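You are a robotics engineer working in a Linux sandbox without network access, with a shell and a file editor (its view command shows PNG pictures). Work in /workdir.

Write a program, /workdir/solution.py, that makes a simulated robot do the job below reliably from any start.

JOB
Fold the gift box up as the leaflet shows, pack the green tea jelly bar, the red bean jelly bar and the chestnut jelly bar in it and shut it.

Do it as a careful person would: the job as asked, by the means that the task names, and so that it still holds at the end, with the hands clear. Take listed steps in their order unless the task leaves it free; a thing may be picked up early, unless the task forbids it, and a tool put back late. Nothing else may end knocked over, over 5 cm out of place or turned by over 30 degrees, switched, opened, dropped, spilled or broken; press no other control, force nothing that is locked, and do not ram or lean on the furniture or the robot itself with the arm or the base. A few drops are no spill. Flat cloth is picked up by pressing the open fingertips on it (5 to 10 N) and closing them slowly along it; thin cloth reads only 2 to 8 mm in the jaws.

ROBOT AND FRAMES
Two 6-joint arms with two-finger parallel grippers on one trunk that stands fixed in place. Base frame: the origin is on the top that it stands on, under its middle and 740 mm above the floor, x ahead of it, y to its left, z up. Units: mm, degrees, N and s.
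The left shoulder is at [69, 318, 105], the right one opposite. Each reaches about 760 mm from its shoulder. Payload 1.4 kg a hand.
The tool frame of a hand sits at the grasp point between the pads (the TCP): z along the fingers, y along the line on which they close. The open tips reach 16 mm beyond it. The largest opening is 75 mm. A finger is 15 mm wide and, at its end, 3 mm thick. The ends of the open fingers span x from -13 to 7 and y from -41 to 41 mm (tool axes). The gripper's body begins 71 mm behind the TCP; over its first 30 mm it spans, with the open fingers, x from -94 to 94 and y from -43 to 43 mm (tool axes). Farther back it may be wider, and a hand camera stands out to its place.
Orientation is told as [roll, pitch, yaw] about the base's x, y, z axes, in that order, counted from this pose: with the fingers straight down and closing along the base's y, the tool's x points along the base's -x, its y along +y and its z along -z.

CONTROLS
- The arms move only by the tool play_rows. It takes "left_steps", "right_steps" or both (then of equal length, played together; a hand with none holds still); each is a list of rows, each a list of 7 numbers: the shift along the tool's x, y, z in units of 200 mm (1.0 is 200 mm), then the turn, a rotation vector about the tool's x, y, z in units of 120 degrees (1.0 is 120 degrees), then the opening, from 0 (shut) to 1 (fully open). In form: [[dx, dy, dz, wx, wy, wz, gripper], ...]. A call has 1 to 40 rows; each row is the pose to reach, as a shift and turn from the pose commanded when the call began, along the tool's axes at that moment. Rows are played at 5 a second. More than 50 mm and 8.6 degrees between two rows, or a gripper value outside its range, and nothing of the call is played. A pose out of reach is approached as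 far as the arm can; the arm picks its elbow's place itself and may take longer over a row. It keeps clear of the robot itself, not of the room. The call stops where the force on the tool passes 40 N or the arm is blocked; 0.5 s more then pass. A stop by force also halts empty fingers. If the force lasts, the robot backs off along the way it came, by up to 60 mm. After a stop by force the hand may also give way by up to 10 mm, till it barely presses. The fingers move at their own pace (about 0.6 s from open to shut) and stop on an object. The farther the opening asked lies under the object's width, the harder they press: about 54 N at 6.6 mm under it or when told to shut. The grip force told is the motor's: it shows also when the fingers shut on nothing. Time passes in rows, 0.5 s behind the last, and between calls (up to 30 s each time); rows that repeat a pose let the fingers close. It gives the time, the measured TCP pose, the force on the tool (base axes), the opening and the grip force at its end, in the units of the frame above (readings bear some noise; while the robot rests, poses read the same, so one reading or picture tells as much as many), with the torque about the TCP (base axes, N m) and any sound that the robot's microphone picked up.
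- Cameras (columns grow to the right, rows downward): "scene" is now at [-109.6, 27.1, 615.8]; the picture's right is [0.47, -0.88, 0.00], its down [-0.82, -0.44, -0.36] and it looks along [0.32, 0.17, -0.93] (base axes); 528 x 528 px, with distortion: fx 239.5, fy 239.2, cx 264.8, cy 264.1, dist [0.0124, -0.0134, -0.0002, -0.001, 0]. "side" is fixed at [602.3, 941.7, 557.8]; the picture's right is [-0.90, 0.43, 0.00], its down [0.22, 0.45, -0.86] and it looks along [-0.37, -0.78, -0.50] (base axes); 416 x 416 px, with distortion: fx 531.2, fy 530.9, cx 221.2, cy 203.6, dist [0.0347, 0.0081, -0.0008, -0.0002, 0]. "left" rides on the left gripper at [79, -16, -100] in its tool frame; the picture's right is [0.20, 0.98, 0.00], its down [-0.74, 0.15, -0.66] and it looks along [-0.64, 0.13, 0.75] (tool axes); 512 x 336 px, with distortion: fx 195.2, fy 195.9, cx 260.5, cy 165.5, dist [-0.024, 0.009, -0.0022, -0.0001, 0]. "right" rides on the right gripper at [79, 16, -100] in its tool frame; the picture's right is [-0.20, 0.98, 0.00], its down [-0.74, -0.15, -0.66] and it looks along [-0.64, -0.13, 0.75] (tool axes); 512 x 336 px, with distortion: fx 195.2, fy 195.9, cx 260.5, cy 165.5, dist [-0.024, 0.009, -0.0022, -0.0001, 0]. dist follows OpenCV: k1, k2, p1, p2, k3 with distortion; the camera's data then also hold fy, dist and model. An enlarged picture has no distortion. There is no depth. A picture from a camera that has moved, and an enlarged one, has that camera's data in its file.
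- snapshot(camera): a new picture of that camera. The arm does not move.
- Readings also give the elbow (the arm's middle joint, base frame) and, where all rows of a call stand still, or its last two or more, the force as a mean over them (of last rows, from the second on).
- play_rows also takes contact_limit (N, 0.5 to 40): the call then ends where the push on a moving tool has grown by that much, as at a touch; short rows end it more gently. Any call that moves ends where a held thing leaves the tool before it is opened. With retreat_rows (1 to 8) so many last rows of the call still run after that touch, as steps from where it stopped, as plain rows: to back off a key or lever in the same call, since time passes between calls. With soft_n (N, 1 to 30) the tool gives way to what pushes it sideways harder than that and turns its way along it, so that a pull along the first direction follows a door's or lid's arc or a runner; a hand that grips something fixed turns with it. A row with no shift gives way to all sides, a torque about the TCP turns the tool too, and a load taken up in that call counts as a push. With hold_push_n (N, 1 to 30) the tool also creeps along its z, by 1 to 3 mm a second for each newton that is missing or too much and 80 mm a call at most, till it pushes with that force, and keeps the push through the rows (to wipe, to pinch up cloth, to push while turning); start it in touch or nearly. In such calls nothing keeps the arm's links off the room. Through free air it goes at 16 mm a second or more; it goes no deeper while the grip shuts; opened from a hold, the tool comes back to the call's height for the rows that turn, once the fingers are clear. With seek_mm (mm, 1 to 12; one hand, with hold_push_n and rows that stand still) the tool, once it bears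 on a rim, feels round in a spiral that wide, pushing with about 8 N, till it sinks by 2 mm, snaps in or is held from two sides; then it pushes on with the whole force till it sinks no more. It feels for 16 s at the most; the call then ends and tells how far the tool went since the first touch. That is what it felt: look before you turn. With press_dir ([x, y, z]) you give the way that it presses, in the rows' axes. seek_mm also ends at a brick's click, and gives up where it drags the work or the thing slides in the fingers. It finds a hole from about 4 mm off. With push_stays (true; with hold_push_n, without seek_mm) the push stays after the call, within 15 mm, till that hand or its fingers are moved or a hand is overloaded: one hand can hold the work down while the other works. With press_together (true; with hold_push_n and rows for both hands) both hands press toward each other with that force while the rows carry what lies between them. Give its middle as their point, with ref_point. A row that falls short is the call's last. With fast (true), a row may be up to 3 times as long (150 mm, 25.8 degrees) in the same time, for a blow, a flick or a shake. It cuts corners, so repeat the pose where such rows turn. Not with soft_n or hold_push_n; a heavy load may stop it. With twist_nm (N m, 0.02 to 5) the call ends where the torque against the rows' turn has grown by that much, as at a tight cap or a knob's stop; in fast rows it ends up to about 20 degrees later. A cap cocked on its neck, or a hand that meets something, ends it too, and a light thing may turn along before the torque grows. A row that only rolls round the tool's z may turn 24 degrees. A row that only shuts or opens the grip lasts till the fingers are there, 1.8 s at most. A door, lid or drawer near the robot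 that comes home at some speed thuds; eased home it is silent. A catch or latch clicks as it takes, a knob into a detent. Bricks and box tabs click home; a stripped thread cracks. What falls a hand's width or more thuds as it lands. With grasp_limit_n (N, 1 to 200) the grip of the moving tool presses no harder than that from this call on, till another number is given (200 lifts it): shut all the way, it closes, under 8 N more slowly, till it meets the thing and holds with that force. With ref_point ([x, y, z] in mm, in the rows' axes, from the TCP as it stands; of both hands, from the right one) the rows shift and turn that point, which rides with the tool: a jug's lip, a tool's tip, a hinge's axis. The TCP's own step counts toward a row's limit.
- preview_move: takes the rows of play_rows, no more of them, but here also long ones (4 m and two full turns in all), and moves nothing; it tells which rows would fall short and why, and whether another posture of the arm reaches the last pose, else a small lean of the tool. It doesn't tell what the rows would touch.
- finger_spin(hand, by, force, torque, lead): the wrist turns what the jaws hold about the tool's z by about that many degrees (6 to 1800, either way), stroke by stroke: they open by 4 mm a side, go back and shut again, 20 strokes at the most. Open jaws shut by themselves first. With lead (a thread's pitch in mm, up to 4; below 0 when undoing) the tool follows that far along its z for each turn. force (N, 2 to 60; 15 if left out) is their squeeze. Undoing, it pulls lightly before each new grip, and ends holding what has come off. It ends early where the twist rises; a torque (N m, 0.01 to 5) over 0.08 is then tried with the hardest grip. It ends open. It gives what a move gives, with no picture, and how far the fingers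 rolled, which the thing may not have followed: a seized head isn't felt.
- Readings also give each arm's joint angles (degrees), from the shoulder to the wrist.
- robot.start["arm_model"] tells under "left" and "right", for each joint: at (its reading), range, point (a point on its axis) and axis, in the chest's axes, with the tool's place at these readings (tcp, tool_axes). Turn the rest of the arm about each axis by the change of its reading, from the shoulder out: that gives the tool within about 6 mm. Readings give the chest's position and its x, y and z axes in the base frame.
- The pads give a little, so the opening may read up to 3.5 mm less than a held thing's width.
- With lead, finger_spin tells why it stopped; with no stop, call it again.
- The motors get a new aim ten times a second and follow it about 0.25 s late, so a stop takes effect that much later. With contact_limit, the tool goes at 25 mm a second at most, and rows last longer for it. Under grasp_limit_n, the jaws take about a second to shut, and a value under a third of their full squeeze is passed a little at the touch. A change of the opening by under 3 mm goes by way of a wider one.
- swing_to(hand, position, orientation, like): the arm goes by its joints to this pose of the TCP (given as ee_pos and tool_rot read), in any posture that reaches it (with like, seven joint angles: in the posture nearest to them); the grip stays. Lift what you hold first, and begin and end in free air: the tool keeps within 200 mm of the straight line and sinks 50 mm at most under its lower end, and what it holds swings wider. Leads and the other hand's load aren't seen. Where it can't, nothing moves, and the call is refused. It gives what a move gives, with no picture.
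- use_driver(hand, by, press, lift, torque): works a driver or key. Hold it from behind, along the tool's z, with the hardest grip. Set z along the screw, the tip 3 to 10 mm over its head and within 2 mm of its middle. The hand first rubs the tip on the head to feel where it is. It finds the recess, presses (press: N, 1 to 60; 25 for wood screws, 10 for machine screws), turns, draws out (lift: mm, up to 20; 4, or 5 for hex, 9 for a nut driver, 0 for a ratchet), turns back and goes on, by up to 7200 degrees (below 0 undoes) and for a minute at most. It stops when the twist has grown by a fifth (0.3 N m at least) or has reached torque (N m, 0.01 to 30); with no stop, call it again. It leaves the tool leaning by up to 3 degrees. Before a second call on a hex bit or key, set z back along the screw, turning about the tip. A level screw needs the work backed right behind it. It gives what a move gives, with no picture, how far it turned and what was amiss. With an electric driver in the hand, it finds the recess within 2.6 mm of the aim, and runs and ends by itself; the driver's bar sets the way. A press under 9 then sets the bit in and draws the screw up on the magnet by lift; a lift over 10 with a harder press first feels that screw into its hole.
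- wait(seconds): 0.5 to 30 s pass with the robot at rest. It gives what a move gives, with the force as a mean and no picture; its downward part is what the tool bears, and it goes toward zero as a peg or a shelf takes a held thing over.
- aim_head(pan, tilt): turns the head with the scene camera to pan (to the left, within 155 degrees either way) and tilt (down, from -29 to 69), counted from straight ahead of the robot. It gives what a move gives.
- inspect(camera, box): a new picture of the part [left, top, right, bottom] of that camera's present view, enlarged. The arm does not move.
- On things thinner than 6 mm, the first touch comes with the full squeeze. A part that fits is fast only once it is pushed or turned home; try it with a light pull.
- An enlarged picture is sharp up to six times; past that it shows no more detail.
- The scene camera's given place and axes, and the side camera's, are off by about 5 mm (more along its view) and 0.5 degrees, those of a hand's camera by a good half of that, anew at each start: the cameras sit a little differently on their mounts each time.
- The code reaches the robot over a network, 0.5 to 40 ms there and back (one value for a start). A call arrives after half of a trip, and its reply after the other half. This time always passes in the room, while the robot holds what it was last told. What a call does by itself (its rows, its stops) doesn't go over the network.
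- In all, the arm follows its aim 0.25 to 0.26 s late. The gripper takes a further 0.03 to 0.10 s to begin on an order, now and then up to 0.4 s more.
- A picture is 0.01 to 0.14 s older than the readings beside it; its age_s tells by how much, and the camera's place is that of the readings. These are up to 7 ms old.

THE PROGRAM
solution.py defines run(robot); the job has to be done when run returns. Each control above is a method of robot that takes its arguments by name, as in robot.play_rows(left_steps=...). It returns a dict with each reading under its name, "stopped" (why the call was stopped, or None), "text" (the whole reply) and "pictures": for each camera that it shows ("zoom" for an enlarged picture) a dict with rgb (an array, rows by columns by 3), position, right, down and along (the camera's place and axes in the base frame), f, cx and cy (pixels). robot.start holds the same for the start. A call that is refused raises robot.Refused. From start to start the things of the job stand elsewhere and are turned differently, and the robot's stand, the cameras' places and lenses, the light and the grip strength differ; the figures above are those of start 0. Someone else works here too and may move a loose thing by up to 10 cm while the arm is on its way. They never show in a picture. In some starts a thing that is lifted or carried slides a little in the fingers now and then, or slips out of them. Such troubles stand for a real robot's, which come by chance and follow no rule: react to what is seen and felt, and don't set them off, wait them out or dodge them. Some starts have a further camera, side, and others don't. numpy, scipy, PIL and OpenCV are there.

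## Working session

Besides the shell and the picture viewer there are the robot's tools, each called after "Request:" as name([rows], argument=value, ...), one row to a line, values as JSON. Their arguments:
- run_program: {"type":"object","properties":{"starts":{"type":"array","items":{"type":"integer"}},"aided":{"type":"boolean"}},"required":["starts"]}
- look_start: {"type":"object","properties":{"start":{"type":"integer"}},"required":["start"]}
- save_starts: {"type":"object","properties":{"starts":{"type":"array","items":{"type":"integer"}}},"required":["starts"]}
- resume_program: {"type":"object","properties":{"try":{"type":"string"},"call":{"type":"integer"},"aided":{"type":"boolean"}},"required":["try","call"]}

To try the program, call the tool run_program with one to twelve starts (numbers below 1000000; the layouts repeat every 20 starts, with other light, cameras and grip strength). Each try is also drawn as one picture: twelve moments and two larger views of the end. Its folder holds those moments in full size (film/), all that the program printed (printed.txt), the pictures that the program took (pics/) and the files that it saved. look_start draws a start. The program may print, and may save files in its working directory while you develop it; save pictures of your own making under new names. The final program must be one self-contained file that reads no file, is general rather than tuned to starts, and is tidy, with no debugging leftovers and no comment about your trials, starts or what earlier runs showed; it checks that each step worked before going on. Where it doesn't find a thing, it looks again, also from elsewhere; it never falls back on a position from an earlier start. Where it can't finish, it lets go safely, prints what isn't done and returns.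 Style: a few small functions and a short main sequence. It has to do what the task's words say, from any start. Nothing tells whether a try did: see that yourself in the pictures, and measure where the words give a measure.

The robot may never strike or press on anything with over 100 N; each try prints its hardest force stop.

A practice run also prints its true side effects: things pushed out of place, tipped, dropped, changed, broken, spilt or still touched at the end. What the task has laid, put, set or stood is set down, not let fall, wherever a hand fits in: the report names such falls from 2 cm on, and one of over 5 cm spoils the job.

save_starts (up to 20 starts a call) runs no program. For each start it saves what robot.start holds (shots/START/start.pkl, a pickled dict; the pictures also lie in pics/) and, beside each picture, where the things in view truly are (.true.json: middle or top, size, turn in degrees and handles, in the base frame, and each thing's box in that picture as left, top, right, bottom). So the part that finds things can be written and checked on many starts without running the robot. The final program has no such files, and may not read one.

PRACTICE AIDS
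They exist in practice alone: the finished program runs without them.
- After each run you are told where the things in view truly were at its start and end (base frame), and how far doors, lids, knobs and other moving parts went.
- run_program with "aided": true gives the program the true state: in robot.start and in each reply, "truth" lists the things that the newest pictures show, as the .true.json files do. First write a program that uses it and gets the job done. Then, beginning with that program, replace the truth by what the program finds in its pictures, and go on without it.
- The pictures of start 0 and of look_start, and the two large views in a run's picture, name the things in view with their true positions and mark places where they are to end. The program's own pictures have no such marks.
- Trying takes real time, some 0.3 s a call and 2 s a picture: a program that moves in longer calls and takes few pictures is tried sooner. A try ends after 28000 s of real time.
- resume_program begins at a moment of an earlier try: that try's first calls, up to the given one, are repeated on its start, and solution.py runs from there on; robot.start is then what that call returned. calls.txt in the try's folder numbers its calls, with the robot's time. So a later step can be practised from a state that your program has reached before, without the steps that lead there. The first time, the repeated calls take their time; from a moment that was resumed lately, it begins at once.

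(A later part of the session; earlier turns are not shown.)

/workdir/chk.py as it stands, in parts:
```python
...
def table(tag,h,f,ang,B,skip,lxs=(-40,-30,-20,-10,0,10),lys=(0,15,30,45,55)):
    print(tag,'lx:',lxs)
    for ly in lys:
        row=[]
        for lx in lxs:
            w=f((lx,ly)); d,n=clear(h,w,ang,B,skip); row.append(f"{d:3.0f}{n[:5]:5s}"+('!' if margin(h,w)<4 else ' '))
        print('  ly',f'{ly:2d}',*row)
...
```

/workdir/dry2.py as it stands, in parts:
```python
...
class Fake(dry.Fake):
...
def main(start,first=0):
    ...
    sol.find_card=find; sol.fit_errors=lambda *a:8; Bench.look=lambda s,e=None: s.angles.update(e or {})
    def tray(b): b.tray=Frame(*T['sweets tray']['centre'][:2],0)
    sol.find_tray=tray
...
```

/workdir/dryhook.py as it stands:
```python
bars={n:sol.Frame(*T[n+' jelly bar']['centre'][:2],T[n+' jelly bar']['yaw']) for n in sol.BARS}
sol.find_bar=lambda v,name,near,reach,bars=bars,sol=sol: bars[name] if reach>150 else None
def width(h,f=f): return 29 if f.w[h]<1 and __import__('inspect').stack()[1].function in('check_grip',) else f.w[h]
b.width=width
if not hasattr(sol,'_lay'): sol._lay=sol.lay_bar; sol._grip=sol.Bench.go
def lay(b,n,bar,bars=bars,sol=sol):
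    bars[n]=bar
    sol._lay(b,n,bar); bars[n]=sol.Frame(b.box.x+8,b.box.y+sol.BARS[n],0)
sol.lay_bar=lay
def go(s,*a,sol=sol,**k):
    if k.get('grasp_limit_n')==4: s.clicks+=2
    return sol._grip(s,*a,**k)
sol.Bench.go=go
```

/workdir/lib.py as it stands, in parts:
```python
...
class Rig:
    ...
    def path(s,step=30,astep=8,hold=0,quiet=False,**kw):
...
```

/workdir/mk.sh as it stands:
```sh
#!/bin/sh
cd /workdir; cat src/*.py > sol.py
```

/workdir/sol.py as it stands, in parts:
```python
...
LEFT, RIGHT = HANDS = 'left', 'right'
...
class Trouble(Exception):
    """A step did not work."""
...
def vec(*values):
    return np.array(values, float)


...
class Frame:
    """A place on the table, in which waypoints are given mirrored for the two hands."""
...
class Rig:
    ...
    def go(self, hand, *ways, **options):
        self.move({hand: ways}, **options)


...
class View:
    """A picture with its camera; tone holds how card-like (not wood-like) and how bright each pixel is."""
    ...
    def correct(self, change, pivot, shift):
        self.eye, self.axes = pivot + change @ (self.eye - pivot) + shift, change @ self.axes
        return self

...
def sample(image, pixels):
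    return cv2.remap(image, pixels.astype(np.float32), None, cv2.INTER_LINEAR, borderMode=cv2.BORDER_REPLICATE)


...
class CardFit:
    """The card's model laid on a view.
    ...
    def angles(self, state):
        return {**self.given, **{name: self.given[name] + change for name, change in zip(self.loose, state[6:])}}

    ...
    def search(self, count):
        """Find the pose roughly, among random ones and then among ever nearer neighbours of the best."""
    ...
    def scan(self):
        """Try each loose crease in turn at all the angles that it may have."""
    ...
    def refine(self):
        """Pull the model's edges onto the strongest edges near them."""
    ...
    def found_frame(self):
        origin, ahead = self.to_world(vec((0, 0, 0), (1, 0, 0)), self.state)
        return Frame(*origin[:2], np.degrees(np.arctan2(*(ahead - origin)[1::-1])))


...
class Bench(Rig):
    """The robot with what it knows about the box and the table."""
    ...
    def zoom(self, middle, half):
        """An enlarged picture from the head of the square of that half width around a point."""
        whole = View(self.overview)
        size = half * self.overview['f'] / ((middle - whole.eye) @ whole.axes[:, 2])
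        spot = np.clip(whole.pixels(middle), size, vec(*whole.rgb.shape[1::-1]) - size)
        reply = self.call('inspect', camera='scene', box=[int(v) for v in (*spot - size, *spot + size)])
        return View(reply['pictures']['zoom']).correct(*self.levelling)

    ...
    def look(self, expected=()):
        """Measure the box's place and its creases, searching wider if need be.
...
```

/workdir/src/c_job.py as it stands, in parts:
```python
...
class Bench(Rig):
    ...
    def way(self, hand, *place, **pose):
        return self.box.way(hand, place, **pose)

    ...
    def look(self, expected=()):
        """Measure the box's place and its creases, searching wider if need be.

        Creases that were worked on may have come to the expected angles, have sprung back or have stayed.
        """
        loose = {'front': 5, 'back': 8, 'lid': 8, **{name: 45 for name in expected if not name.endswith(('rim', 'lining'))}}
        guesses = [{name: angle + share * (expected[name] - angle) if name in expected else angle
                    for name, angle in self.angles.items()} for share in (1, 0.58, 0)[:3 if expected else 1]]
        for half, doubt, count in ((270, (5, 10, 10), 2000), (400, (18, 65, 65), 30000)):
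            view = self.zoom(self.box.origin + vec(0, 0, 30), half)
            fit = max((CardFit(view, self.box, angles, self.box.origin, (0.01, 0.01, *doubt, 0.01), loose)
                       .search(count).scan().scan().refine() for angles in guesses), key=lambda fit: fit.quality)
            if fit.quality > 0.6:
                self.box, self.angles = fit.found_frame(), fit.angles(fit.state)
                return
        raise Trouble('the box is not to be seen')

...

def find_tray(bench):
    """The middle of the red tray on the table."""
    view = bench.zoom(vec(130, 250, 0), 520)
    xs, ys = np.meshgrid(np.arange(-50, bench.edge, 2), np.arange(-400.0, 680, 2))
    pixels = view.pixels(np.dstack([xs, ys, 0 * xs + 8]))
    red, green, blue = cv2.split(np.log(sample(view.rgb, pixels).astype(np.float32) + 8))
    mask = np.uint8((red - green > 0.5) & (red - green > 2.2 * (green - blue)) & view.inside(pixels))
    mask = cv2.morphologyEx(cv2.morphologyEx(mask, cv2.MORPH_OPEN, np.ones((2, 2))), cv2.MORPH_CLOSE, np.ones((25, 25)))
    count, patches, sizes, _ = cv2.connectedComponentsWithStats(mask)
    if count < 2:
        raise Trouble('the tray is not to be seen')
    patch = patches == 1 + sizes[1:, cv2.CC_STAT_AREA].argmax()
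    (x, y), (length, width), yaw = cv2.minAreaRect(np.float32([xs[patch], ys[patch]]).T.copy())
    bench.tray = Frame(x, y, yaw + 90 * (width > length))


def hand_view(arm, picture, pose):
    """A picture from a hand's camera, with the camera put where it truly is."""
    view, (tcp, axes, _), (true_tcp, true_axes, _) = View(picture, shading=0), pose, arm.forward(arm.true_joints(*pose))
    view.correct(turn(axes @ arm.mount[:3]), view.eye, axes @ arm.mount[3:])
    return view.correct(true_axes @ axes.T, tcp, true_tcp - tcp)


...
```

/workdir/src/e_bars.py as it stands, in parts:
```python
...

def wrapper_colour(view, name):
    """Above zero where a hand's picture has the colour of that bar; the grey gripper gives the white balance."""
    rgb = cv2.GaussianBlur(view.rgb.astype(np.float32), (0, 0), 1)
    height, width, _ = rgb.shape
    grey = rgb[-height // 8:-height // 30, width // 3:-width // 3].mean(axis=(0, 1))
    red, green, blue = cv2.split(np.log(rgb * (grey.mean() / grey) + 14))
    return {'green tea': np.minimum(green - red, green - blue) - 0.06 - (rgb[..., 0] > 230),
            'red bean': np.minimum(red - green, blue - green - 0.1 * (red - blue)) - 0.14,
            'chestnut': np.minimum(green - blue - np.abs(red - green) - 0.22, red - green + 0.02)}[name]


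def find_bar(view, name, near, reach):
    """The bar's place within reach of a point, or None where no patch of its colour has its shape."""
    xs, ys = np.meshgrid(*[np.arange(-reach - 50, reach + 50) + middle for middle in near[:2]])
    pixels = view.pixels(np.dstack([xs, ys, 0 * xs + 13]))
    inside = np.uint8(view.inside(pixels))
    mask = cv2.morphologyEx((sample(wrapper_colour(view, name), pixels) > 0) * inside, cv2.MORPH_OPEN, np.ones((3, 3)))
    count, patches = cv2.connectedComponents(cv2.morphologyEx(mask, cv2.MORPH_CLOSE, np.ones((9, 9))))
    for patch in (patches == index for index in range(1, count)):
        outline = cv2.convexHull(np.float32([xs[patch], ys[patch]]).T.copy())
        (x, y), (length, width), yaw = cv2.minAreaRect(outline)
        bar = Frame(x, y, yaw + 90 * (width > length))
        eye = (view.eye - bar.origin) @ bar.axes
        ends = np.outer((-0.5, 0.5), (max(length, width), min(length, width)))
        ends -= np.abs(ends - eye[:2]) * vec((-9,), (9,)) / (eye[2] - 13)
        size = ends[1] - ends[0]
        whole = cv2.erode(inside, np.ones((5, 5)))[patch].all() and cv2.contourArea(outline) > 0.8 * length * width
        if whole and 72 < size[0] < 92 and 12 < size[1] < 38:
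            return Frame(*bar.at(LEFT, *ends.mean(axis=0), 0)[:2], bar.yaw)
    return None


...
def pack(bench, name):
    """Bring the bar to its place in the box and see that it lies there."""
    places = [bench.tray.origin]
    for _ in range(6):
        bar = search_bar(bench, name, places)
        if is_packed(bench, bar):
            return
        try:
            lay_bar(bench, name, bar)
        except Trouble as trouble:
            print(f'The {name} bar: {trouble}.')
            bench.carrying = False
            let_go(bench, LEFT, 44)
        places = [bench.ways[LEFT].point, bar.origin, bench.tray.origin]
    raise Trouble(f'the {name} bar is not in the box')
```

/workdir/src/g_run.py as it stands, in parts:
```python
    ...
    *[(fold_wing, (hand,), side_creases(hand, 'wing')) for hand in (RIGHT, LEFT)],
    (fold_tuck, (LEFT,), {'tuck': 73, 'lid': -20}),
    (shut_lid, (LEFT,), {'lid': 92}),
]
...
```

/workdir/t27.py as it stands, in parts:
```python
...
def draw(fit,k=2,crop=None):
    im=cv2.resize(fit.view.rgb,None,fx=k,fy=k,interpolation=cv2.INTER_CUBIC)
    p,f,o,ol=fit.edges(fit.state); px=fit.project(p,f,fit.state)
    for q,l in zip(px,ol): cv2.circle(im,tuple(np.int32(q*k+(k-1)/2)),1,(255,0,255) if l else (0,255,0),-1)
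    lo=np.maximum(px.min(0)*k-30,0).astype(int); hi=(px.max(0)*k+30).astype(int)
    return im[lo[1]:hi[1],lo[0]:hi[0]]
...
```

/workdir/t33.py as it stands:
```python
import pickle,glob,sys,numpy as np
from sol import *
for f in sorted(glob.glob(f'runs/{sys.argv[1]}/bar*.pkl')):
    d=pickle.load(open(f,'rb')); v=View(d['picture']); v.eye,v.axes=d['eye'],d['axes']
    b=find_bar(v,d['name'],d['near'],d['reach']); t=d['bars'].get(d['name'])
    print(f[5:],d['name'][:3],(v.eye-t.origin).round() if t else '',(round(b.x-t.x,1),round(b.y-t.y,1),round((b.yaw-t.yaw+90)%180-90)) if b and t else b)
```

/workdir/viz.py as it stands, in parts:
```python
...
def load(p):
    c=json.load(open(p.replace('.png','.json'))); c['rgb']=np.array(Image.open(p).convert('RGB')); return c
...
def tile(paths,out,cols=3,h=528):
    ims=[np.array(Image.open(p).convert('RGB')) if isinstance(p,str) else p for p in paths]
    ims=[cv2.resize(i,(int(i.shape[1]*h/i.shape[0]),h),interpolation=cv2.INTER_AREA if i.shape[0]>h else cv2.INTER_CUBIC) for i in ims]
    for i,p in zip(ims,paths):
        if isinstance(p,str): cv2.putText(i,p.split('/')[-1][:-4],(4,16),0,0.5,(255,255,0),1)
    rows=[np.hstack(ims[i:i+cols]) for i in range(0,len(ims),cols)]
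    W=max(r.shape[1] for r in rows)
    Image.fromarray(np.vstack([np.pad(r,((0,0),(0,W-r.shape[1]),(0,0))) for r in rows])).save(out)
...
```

View /workdir/tmp/a.png

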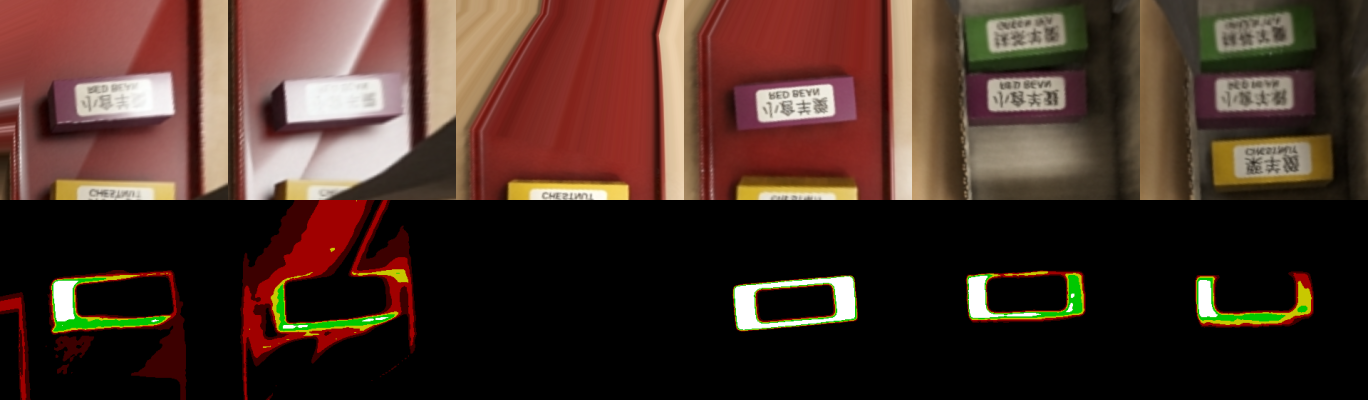

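```bash
cd /workdir; cat > t37.py <<'E'
import pickle,sys,glob,numpy as np,viz,cv2,json
from sol import *
import dev
ims=[]
for d in sorted(glob.glob(f'runs/{sys.argv[1]}')):
    st=sorted(glob.glob(d+'/st_*.pkl'),key=lambda f:float(f.split('st_')[-1][:-4]))
    if len(st)<2: continue
    s=pickle.load(open(st[1],'rb'))[1]; t=s['known'].get('sweets tray',{}); print(d,round(s['tray'].x),round(s['tray'].y),t.get('centre'),t.get('size'))
    ims.append(sorted(glob.glob(d+'/pics/*zoom.png'))[2])
viz.tile(ims[:8],'tmp/a.png',4,330)
E
python3 t37.py '06[356]*'
```

```text
Traceback (most recent call last):
  File "/workdir/t37.py", line 8, in <module>
    s=pickle.load(open(st[1],'rb'))[1]; t=s['known'].get('sweets tray',{}); print(d,round(s['tray'].x),round(s['tray'].y),t.get('centre'),t.get('size'))
                                                                                          ~^^^^^^^^
KeyError: 'tray'
```

View /workdir/tmp/a.png

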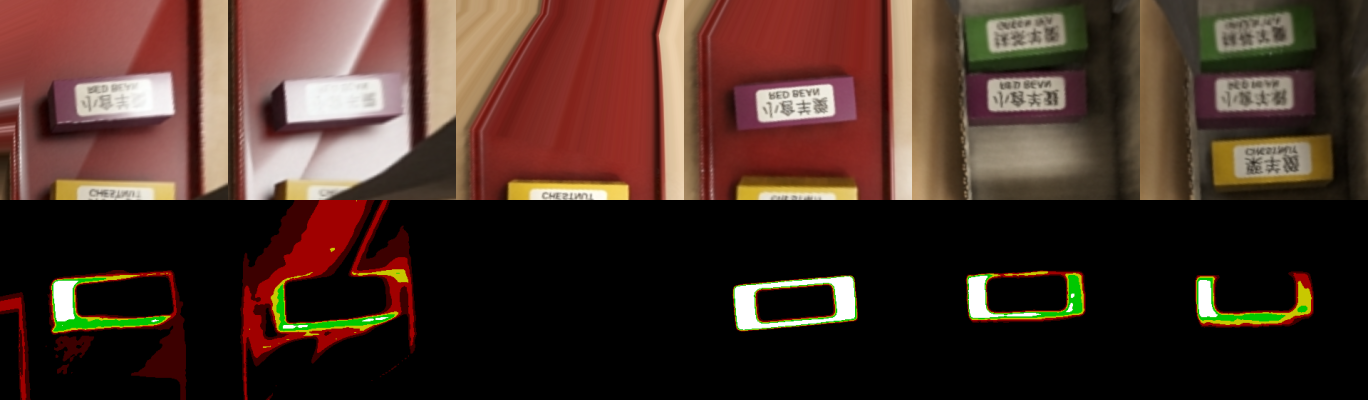

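```bash
cd /workdir; python3 t37.py '066*'
```

```text
runs/066_start20 212 599 [217.0, 485.0, 6.0] [140.0, 240.0, 12.0]
runs/066_start22 93 505 [118.0, 493.0, 6.0] [140.0, 240.0, 12.0]
runs/066_start25 245 420 [233.0, 445.0, 6.0] [140.0, 240.0, 12.0]
runs/066_start27 105 502 [187.0, 460.0, 6.0] [140.0, 240.0, 12.0]
```

View /workdir/tmp/a.png

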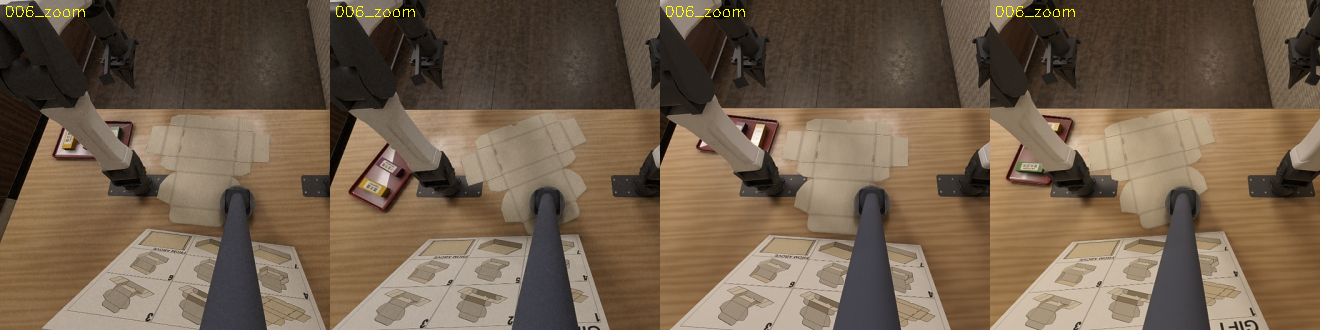

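```bash
cd /workdir; python3 - <<'E'
p='src/c_job.py'; s=open(p).read()
a=s.index("def find_tray"); b=s.index("def hand_view")
s=s[:a]+'''def find_tray(bench):
    """The middle of the red tray, from two pictures in which the arm hides different parts of the table."""
    xs, ys = np.meshgrid(np.arange(-50, bench.edge, 2), np.arange(-400.0, 680, 2))
    mask = np.zeros(xs.shape, np.uint8)
    for place in ((350, 330, 105), (290, 20, 105)):
        bench.go(LEFT, Frame(0, 0, 0).way(LEFT, place, camera=180))
        view = bench.zoom(vec(130, 250, 0), 520)
        pixels = view.pixels(np.dstack([xs, ys, 0 * xs + 8]))
        red, green, blue = cv2.split(np.log(sample(view.rgb, pixels).astype(np.float32) + 8))
        mask |= (red - green > 0.5) & (red - green > 2.2 * (green - blue)) & view.inside(pixels)
    mask = cv2.morphologyEx(cv2.morphologyEx(mask, cv2.MORPH_OPEN, np.ones((2, 2))), cv2.MORPH_CLOSE, np.ones((35, 35)))
    count, patches, sizes, _ = cv2.connectedComponentsWithStats(mask)
    if count < 2:
        raise Trouble('the tray is not to be seen')
    patch = patches == 1 + sizes[1:, cv2.CC_STAT_AREA].argmax()
    bench.tray = vec(*cv2.minAreaRect(np.float32([xs[patch], ys[patch]]).T.copy())[0], 0)


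'''+s[b:]
open(p,'w').write(s)
p='src/e_bars.py'; s=open(p).read()
s=s.replace("bench.tray.origin","bench.tray")
a=s.index("def wrapper_colour"); b=s.index("        outline = cv2.convexHull")
s=s[:a]+'''def wrapper_masks(view, name):
    """Where a hand's picture has the colour of that bar, strictly and then ever less so.

    The grey gripper at the picture's foot gives the white balance.
    """
    rgb = cv2.GaussianBlur(view.rgb.astype(np.float32), (0, 0), 1)
    height, width, _ = rgb.shape
    grey = rgb[-height // 8:-height // 30, width // 3:-width // 3].mean(axis=(0, 1))
    red, green, blue = cv2.split(np.log(rgb * (grey.mean() / grey) + 14))
    colour, levels = {
        'green tea': (np.minimum(green - red, green - blue) - (rgb[..., 0] > 230), (0.06, 0.03)),
        'red bean': (np.minimum(red - green, blue - green - 0.1 * (red - blue)), (0.14, 0.1, 0.07)),
        'chestnut': (np.minimum(green - blue - np.abs(red - green), red - green + 0.24), (0.22,))}[name]
    return [colour - level for level in levels]


def patches_of(mask):
    mask = cv2.morphologyEx(np.uint8(mask), cv2.MORPH_OPEN, np.ones((3, 3)))
    count, patches = cv2.connectedComponents(cv2.morphologyEx(mask, cv2.MORPH_CLOSE, np.ones((9, 9))))
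    return (patches == index for index in range(1, count))


def find_bar(view, name, near, reach):
    """The bar's place within reach of a point, or None where no patch of its colour has its shape."""
    xs, ys = np.meshgrid(*[np.arange(-reach - 50, reach + 50) + middle for middle in near[:2]])
    pixels = view.pixels(np.dstack([xs, ys, 0 * xs + 13]))
    inside = view.inside(pixels)
    inner = cv2.erode(np.uint8(inside), np.ones((5, 5)))
    for patch in (one for mask in wrapper_masks(view, name) for one in patches_of((sample(mask, pixels) > 0) & inside)):
'''+s[b:]
s=s.replace("whole = cv2.erode(inside, np.ones((5, 5)))[patch].all() and","whole = inner[patch].all() and")
open(p,'w').write(s)
s=open('dry2.py').read().replace("b.tray=Frame(*T['sweets tray']['centre'][:2],0)","b.tray=vec(*T['sweets tray']['centre'][:2],0)"); open('dry2.py','w').write(s)
E
./mk.sh; time python3 t33.py '067*' | sed 's/np.float64//g'; python3 t33.py '062*' | sed 's/np.float64//g'
```

```text
067_start20/bar175.pkl gre [-93. 173. 234.] ((-3.9), (2.7), 0)
067_start20/bar177.pkl gre [-114.  -19.  169.] ((0.4), (-0.4), -1)
067_start20/bar187.pkl gre [-162.  -16.  230.] None
067_start20/bar189.pkl gre [-30. 147. 230.] ((-1.9), (0.9), 0)
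067_start20/bar193.pkl red [-91.  97. 232.] ((-5.3), (2.2), 0)
067_start20/bar195.pkl red [-29.  96. 231.] None
067_start20/bar197.pkl red [-152.   98.  233.] None
067_start20/bar199.pkl red [  9.  31. 233.] None
067_start20/bar201.pkl red [ 10. -32. 234.] ((-1.7), (1.3), -1)
067_start20/bar203.pkl red [-129.   -4.  155.] ((1.2), (-0.2), -1)
067_start20/bar213.pkl red [-161.  -15.  232.] None
067_start20/bar215.pkl red [-31.  90. 230.] ((-2.2), (-1.9), 2)
067_start20/bar219.pkl che [-91.  26. 233.] ((-2.9), (1.4), -1)
067_start20/bar221.pkl che [-123.  -18.  155.] ((-0.1), (0.8), 0)
067_start20/bar231.pkl che [-163.  -17.  232.] None
067_start20/bar233.pkl che [-32.  81. 234.] ((-0.4), (0.1), 0)
real	0m1.452s
user	0m1.395s
sys	0m0.248s
Traceback (most recent call last):
  File "/workdir/t33.py", line 5, in <module>
    b=find_bar(v,d['name'],d['near'],d['reach']); t=d['bars'].get(d['name'])
  File "/workdir/sol.py", line 915, in find_bar
    xs, ys = np.meshgrid(*[np.arange(-reach - 50, reach + 50) + middle for middle in near[:2]])
                                                                                     ~~~~^^^^
TypeError: 'Frame' object is not subscriptable
```

```bash
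cd /workdir; cat t32.py; cat t27.py | head -30
```

```text
"""replay looks: python3 t32.py glob"""
import pickle,glob,sys,time,numpy as np
from sol import *
import dev
for f in sorted(glob.glob(f'runs/{sys.argv[1]}')):
    d=pickle.load(open(f,'rb'))
    if len(sys.argv)>2 and sys.argv[2] not in d['step']: continue
    b=Bench.__new__(Bench); b.box,b.angles=d['prior']; b.zoom=lambda *a: View(d['picture']).correct(*d['levelling']); t=d['box']; A=d['angles']
    q=[]; r=CardFit.refine
    def rf(s): r(s); q.append(round(float(s.quality),2)); return s
    CardFit.refine=rf; e=d['expected'] or (); t0=time.time()
    try: b.look(e)
    except Trouble: print('FAILED',end=' ')
    CardFit.refine=r
    print(f[5:-4],d['step'][:10],q,f"({b.box.x-t.x:.0f},{b.box.y-t.y:.0f},{wrap(b.box.yaw-t.yaw):.0f})",*[f"{dev.sh(n)}{b.angles[n]:.0f}"+(f"/{A[n]:.0f}" if n in d['fresh'] else '') for n in dict.fromkeys(['front','back','lid',*e])],f'{time.time()-t0:.1f}s')
import pickle,glob,sys,time,numpy as np,cv2
from sol import *
from PIL import Image
def draw(fit,k=2,crop=None):
    im=cv2.resize(fit.view.rgb,None,fx=k,fy=k,interpolation=cv2.INTER_CUBIC)
    p,f,o,ol=fit.edges(fit.state); px=fit.project(p,f,fit.state)
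    for q,l in zip(px,ol): cv2.circle(im,tuple(np.int32(q*k+(k-1)/2)),1,(255,0,255) if l else (0,255,0),-1)
    lo=np.maximum(px.min(0)*k-30,0).astype(int); hi=(px.max(0)*k+30).astype(int)
    return im[lo[1]:hi[1],lo[0]:hi[0]]
if __name__=='__main__':
    import viz
    ims=[]
    for f in sys.argv[1:]:
        d=pickle.load(open(f'runs/{f}.pkl','rb')); v=View(d['picture']).correct(*d['levelling']); box,ang=d['prior']
        ang={**ang,**{n:d['angles'][n] for n in d['fresh'] if n in PANELS},'back':88,'lid':2}
        fit=CardFit(v,d['box'],ang,box.origin,(0.01,0.01,5,10,10,0.01),{'lid':5}).refine(); print(fit.quality,v.rgb.shape,fit.state)
        ims.append(draw(fit,3))
    viz.tile(ims,'tmp/a.png',2,640)
```

```bash
cd /workdir; cat > t38.py <<'E'
import pickle,glob,sys,numpy as np,viz,t27
from sol import *
ims=[]
for f in sys.argv[1:]:
    d=pickle.load(open(glob.glob('runs/'+f)[0],'rb'))
    b=Bench.__new__(Bench); b.box,b.angles=d['prior']; b.zoom=lambda *a: View(d['picture']).correct(*d['levelling']); A=d['angles']; e=d['expected'] or ()
    r=CardFit.refine
    def rf(s):
        r(s); a=s.angles(s.state); print(f,round(float(s.quality),2),{n:round(a[n]) for n in s.loose},{n:round(A[n]) for n in s.loose if n in d['fresh']}); ims.append(t27.draw(s,2)); return s
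    CardFit.refine=rf
    try: b.look(e)
    except Trouble: print('FAILED')
    CardFit.refine=r
viz.tile(ims,'tmp/a.png',3,420)
E
python3 t38.py '070*/look274.pkl' '070*/look302.pkl'
```

```text
070*/look274.pkl 0.64 {'front': 85, 'back': 79, 'lid': -21, 'tuck': 71} {'lid': -15, 'tuck': 73}
070*/look274.pkl 0.77 {'front': 90, 'back': 81, 'lid': -3, 'tuck': 52} {'lid': -15, 'tuck': 73}
070*/look274.pkl 0.54 {'front': 86, 'back': 85, 'lid': -12, 'tuck': 44} {'lid': -15, 'tuck': 73}
070*/look302.pkl 0.64 {'front': 88, 'back': 87, 'lid': 102} {}
070*/look302.pkl 0.91 {'front': 90, 'back': 87, 'lid': 86} {}
070*/look302.pkl 0.56 {'front': 82, 'back': 70, 'lid': 33} {}
```

View /workdir/tmp/a.png

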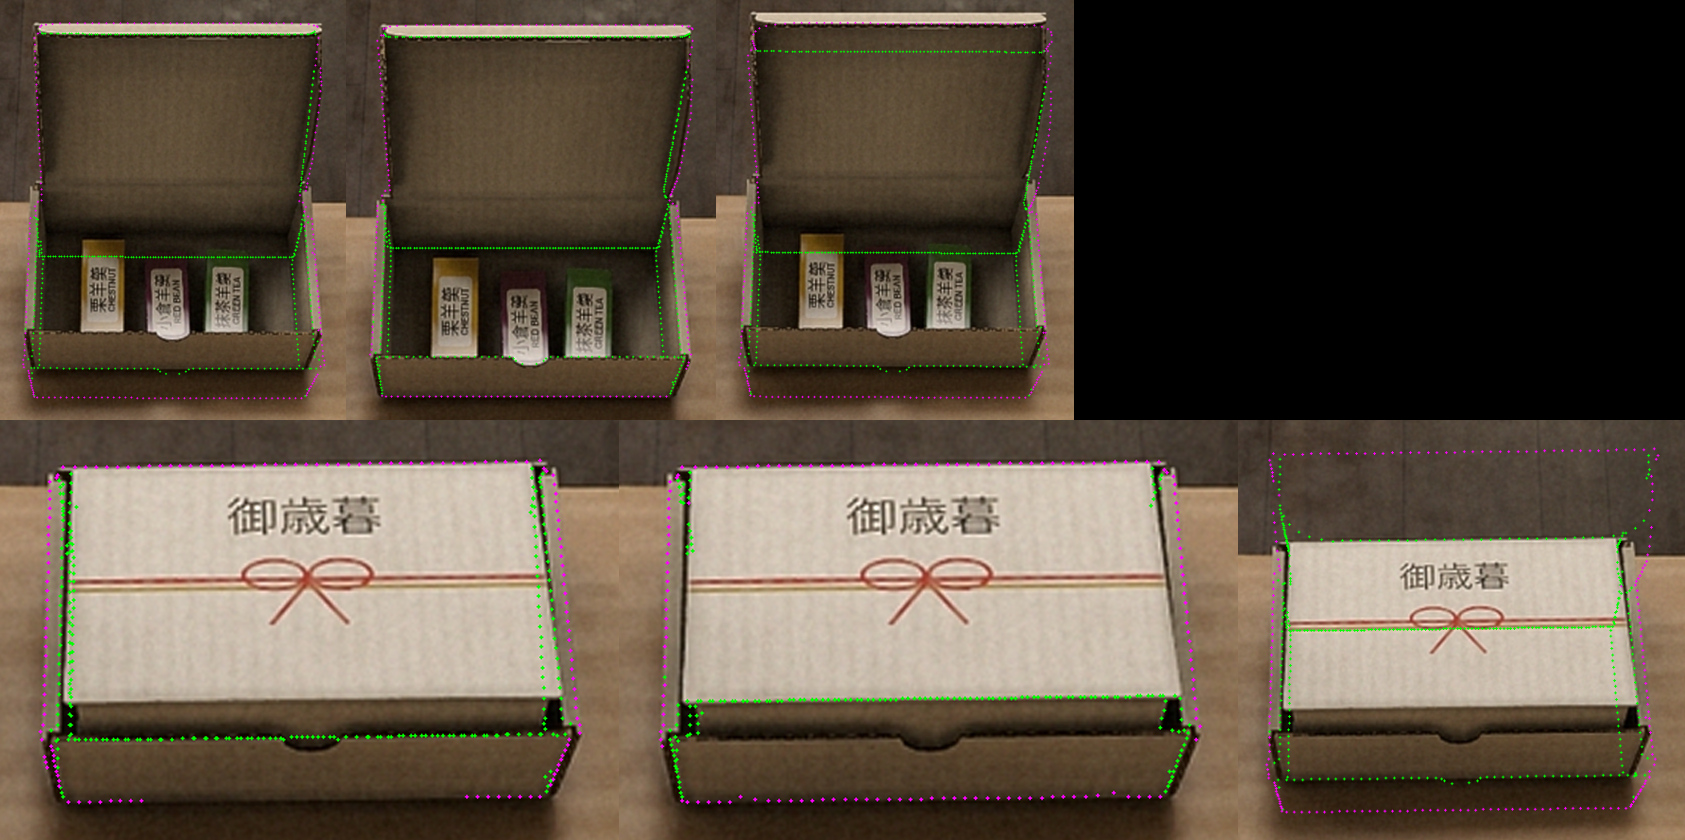

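```bash
cd /workdir; python3 - <<'E'
p='src/c_job.py'; s=open(p).read()
a=s.index("        for half, doubt, count in ((270"); b=s.index("            if fit.quality > 0.6:\n                self.box")
s=s[:a]+'''
        def best_fit(box, doubt, count):
            fits = [CardFit(view, box, angles, box.origin, (0.01, 0.01, *doubt, 0.01), loose) for angles in guesses]
            return max((fit.search(count).scan().scan().refine() for fit in fits), key=lambda fit: fit.quality)

        for half, doubt, count in ((270, (5, 10, 10), 2000), (400, (18, 65, 65), 30000)):
            view = self.zoom(self.box.origin + vec(0, 0, 30), half)
            fit = best_fit(self.box, doubt, count)
            fit = max(fit, best_fit(fit.found_frame(), (1, 2, 2), 20), key=lambda fit: fit.quality)
'''+s[b:]
open(p,'w').write(s)
p='src/g_run.py'; s=open(p).read()
s=s.replace("(shut_lid, (LEFT,), {'lid': 92})","(shut_lid, (LEFT,), {'lid': 92, 'tuck': 90})").replace("'tuck': 73, 'lid': -20","'tuck': 73, 'lid': -16")
open(p,'w').write(s)
E
./mk.sh; python3 t32.py '070*/look*'; python3 t32.py '067*/look*';  python3 t32.py '066_start22/look*'
```

```text
070_start20/look248 fold_wing [0.79, 0.76, 0.79, 0.79, 0.76, 0.79] (-1,0,-1) front89 back88 lid-0 Rwing95/94 9.8s
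070_start20/look260 fold_wing [0.75, 0.76, 0.76, 0.75, 0.75, 0.76] (-1,1,-0) front90 back80 lid8 Lwing95/94 8.1s
070_start20/look274 fold_tuck [0.64, 0.77, 0.54, 0.78, 0.77, 0.73] (-1,1,-0) front90 back85 lid-15/-15 tuck71/73 10.3s
070_start20/look287 fold_tuck [0.81, 0.81, 0.76, 0.81, 0.81, 0.77] (-1,1,-0) front90 back86 lid-20/-18 tuck76/76 9.5s
070_start20/look302 shut_lid [0.64, 0.91, 0.56, 0.64, 0.64, 0.84] (-2,1,-0) front90 back87 lid86 6.1s
067_start20/look149 fold_side_ [0.85, 0.67, 0.67, 0.85, 0.67, 0.67] (-1,1,-1) front90 back89 lid2 Rside90/90 Rrim90/90 Rlin90/90 9.1s
067_start20/look173 fold_side_ [0.86, 0.71, 0.73, 0.86, 0.71, 0.73] (-1,0,-0) front90 back88 lid2 Lside90/90 Lrim90/90 Llin90/90 7.5s
067_start20/look191 pack [0.83, 0.82] (-1,0,-0) front90 back88 lid1 1.2s
067_start20/look217 pack [0.84, 0.84] (-1,0,0) front89 back88 lid1 1.7s
067_start20/look235 pack [0.84, 0.84] (-1,1,0) front90 back88 lid1 1.8s
067_start20/look247 fold_wing [0.82, 0.81, 0.81, 0.81, 0.82, 0.81] (-2,0,0) front88 back90 lid17 Rwing29/1 6.8s
067_start20/look259 fold_wing [0.77, 0.77, 0.8, 0.78, 0.81, 0.8] (-1,-0,-1) front89 back92 lid19 Rwing36/7 7.0s
067_start20/look271 fold_wing [0.24, 0.43, 0.44, 0.43, 0.42, 0.34, 0.42, 0.58, 0.69, 0.77, 0.74, 0.69] (-1,-0,-0) front90 back93/91 lid19/19 Rwing90/7 20.5s
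066_start22/look041 prepare [0.97, 0.97] (0,0,0) front-0/0 back-1 lid0 1.1s
066_start22/look043 prepare [0.97, 0.97] (-0,0,0) front-0/0 back-0 lid-0 1.3s
066_start22/look050 fold_front [0.87, 0.87] (0,1,0) front-0/0 back-1/-0 lid-0 1.7s
066_start22/look057 fold_front [0.9, 0.9] (1,1,0) front-0/0 back-0/0 lid-0 1.4s
066_start22/look068 fold_front [0.94, 0.94, 0.94, 0.94, 0.94, 0.94] (-0,1,-0) front88/85 back-0 lid-0 7.7s
066_start22/look076 turn_round [0.69, 0.68] (1,1,-0) front85/85 back2/-0 lid-3/0 1.5s
066_start22/look082 turn_round [0.71, 0.7] (1,1,0) front85/85 back-1/-0 lid-17 1.6s
066_start22/look084 turn_round [0.98, 0.98] (1,1,0) front85 back0 lid-0 1.2s
066_start22/look095 fold_back_ [0.84, 0.84, 0.84, 0.84, 0.84, 0.84] (1,1,0) front86 back89 lid3 5.9s
066_start22/look112 fold_ears [0.8, 0.8, 0.79, 0.8, 0.8, 0.8] (0,1,-0) front86 back74 lid2 Lfe83 Lbe87/88 12.0s
066_start22/look128 fold_ears [0.77, 0.77, 0.78, 0.77, 0.76, 0.77] (1,1,0) front86 back74 lid1 Rfe82 Rbe88/86 11.1s
066_start22/look150 fold_side_ [0.77, 0.69, 0.69, 0.77, 0.69, 0.7] (0,1,-0) front91 back89 lid2 Rside84/90 Rrim88/90 Rlin88/90 8.8s
066_start22/look177 fold_side_ [0.73, 0.73, 0.71, 0.73, 0.72, 0.72] (1,1,-0) front91 back89 lid2 Rside89/90 Rrim131/95 Rlin61/85 9.0s
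066_start22/look204 fold_side_ [0.74, 0.71, 0.69, 0.74, 0.72, 0.69] (0,1,0) front91 back88 lid2 Rside98/90 Rrim88/96 Rlin88/84 6.2s
```

```bash
cd /workdir; python3 dry2.py 0 11 16 | cut -c1-200; cat > solution.py <<'E'
import sys; sys.path.insert(0,'/workdir')
import dev
def run(robot):
    dev.run(robot)
E
```

```text
start 0 sim s 476 calls 215
start 11 sim s 505 calls 230
start 16 sim s 480 calls 215
```

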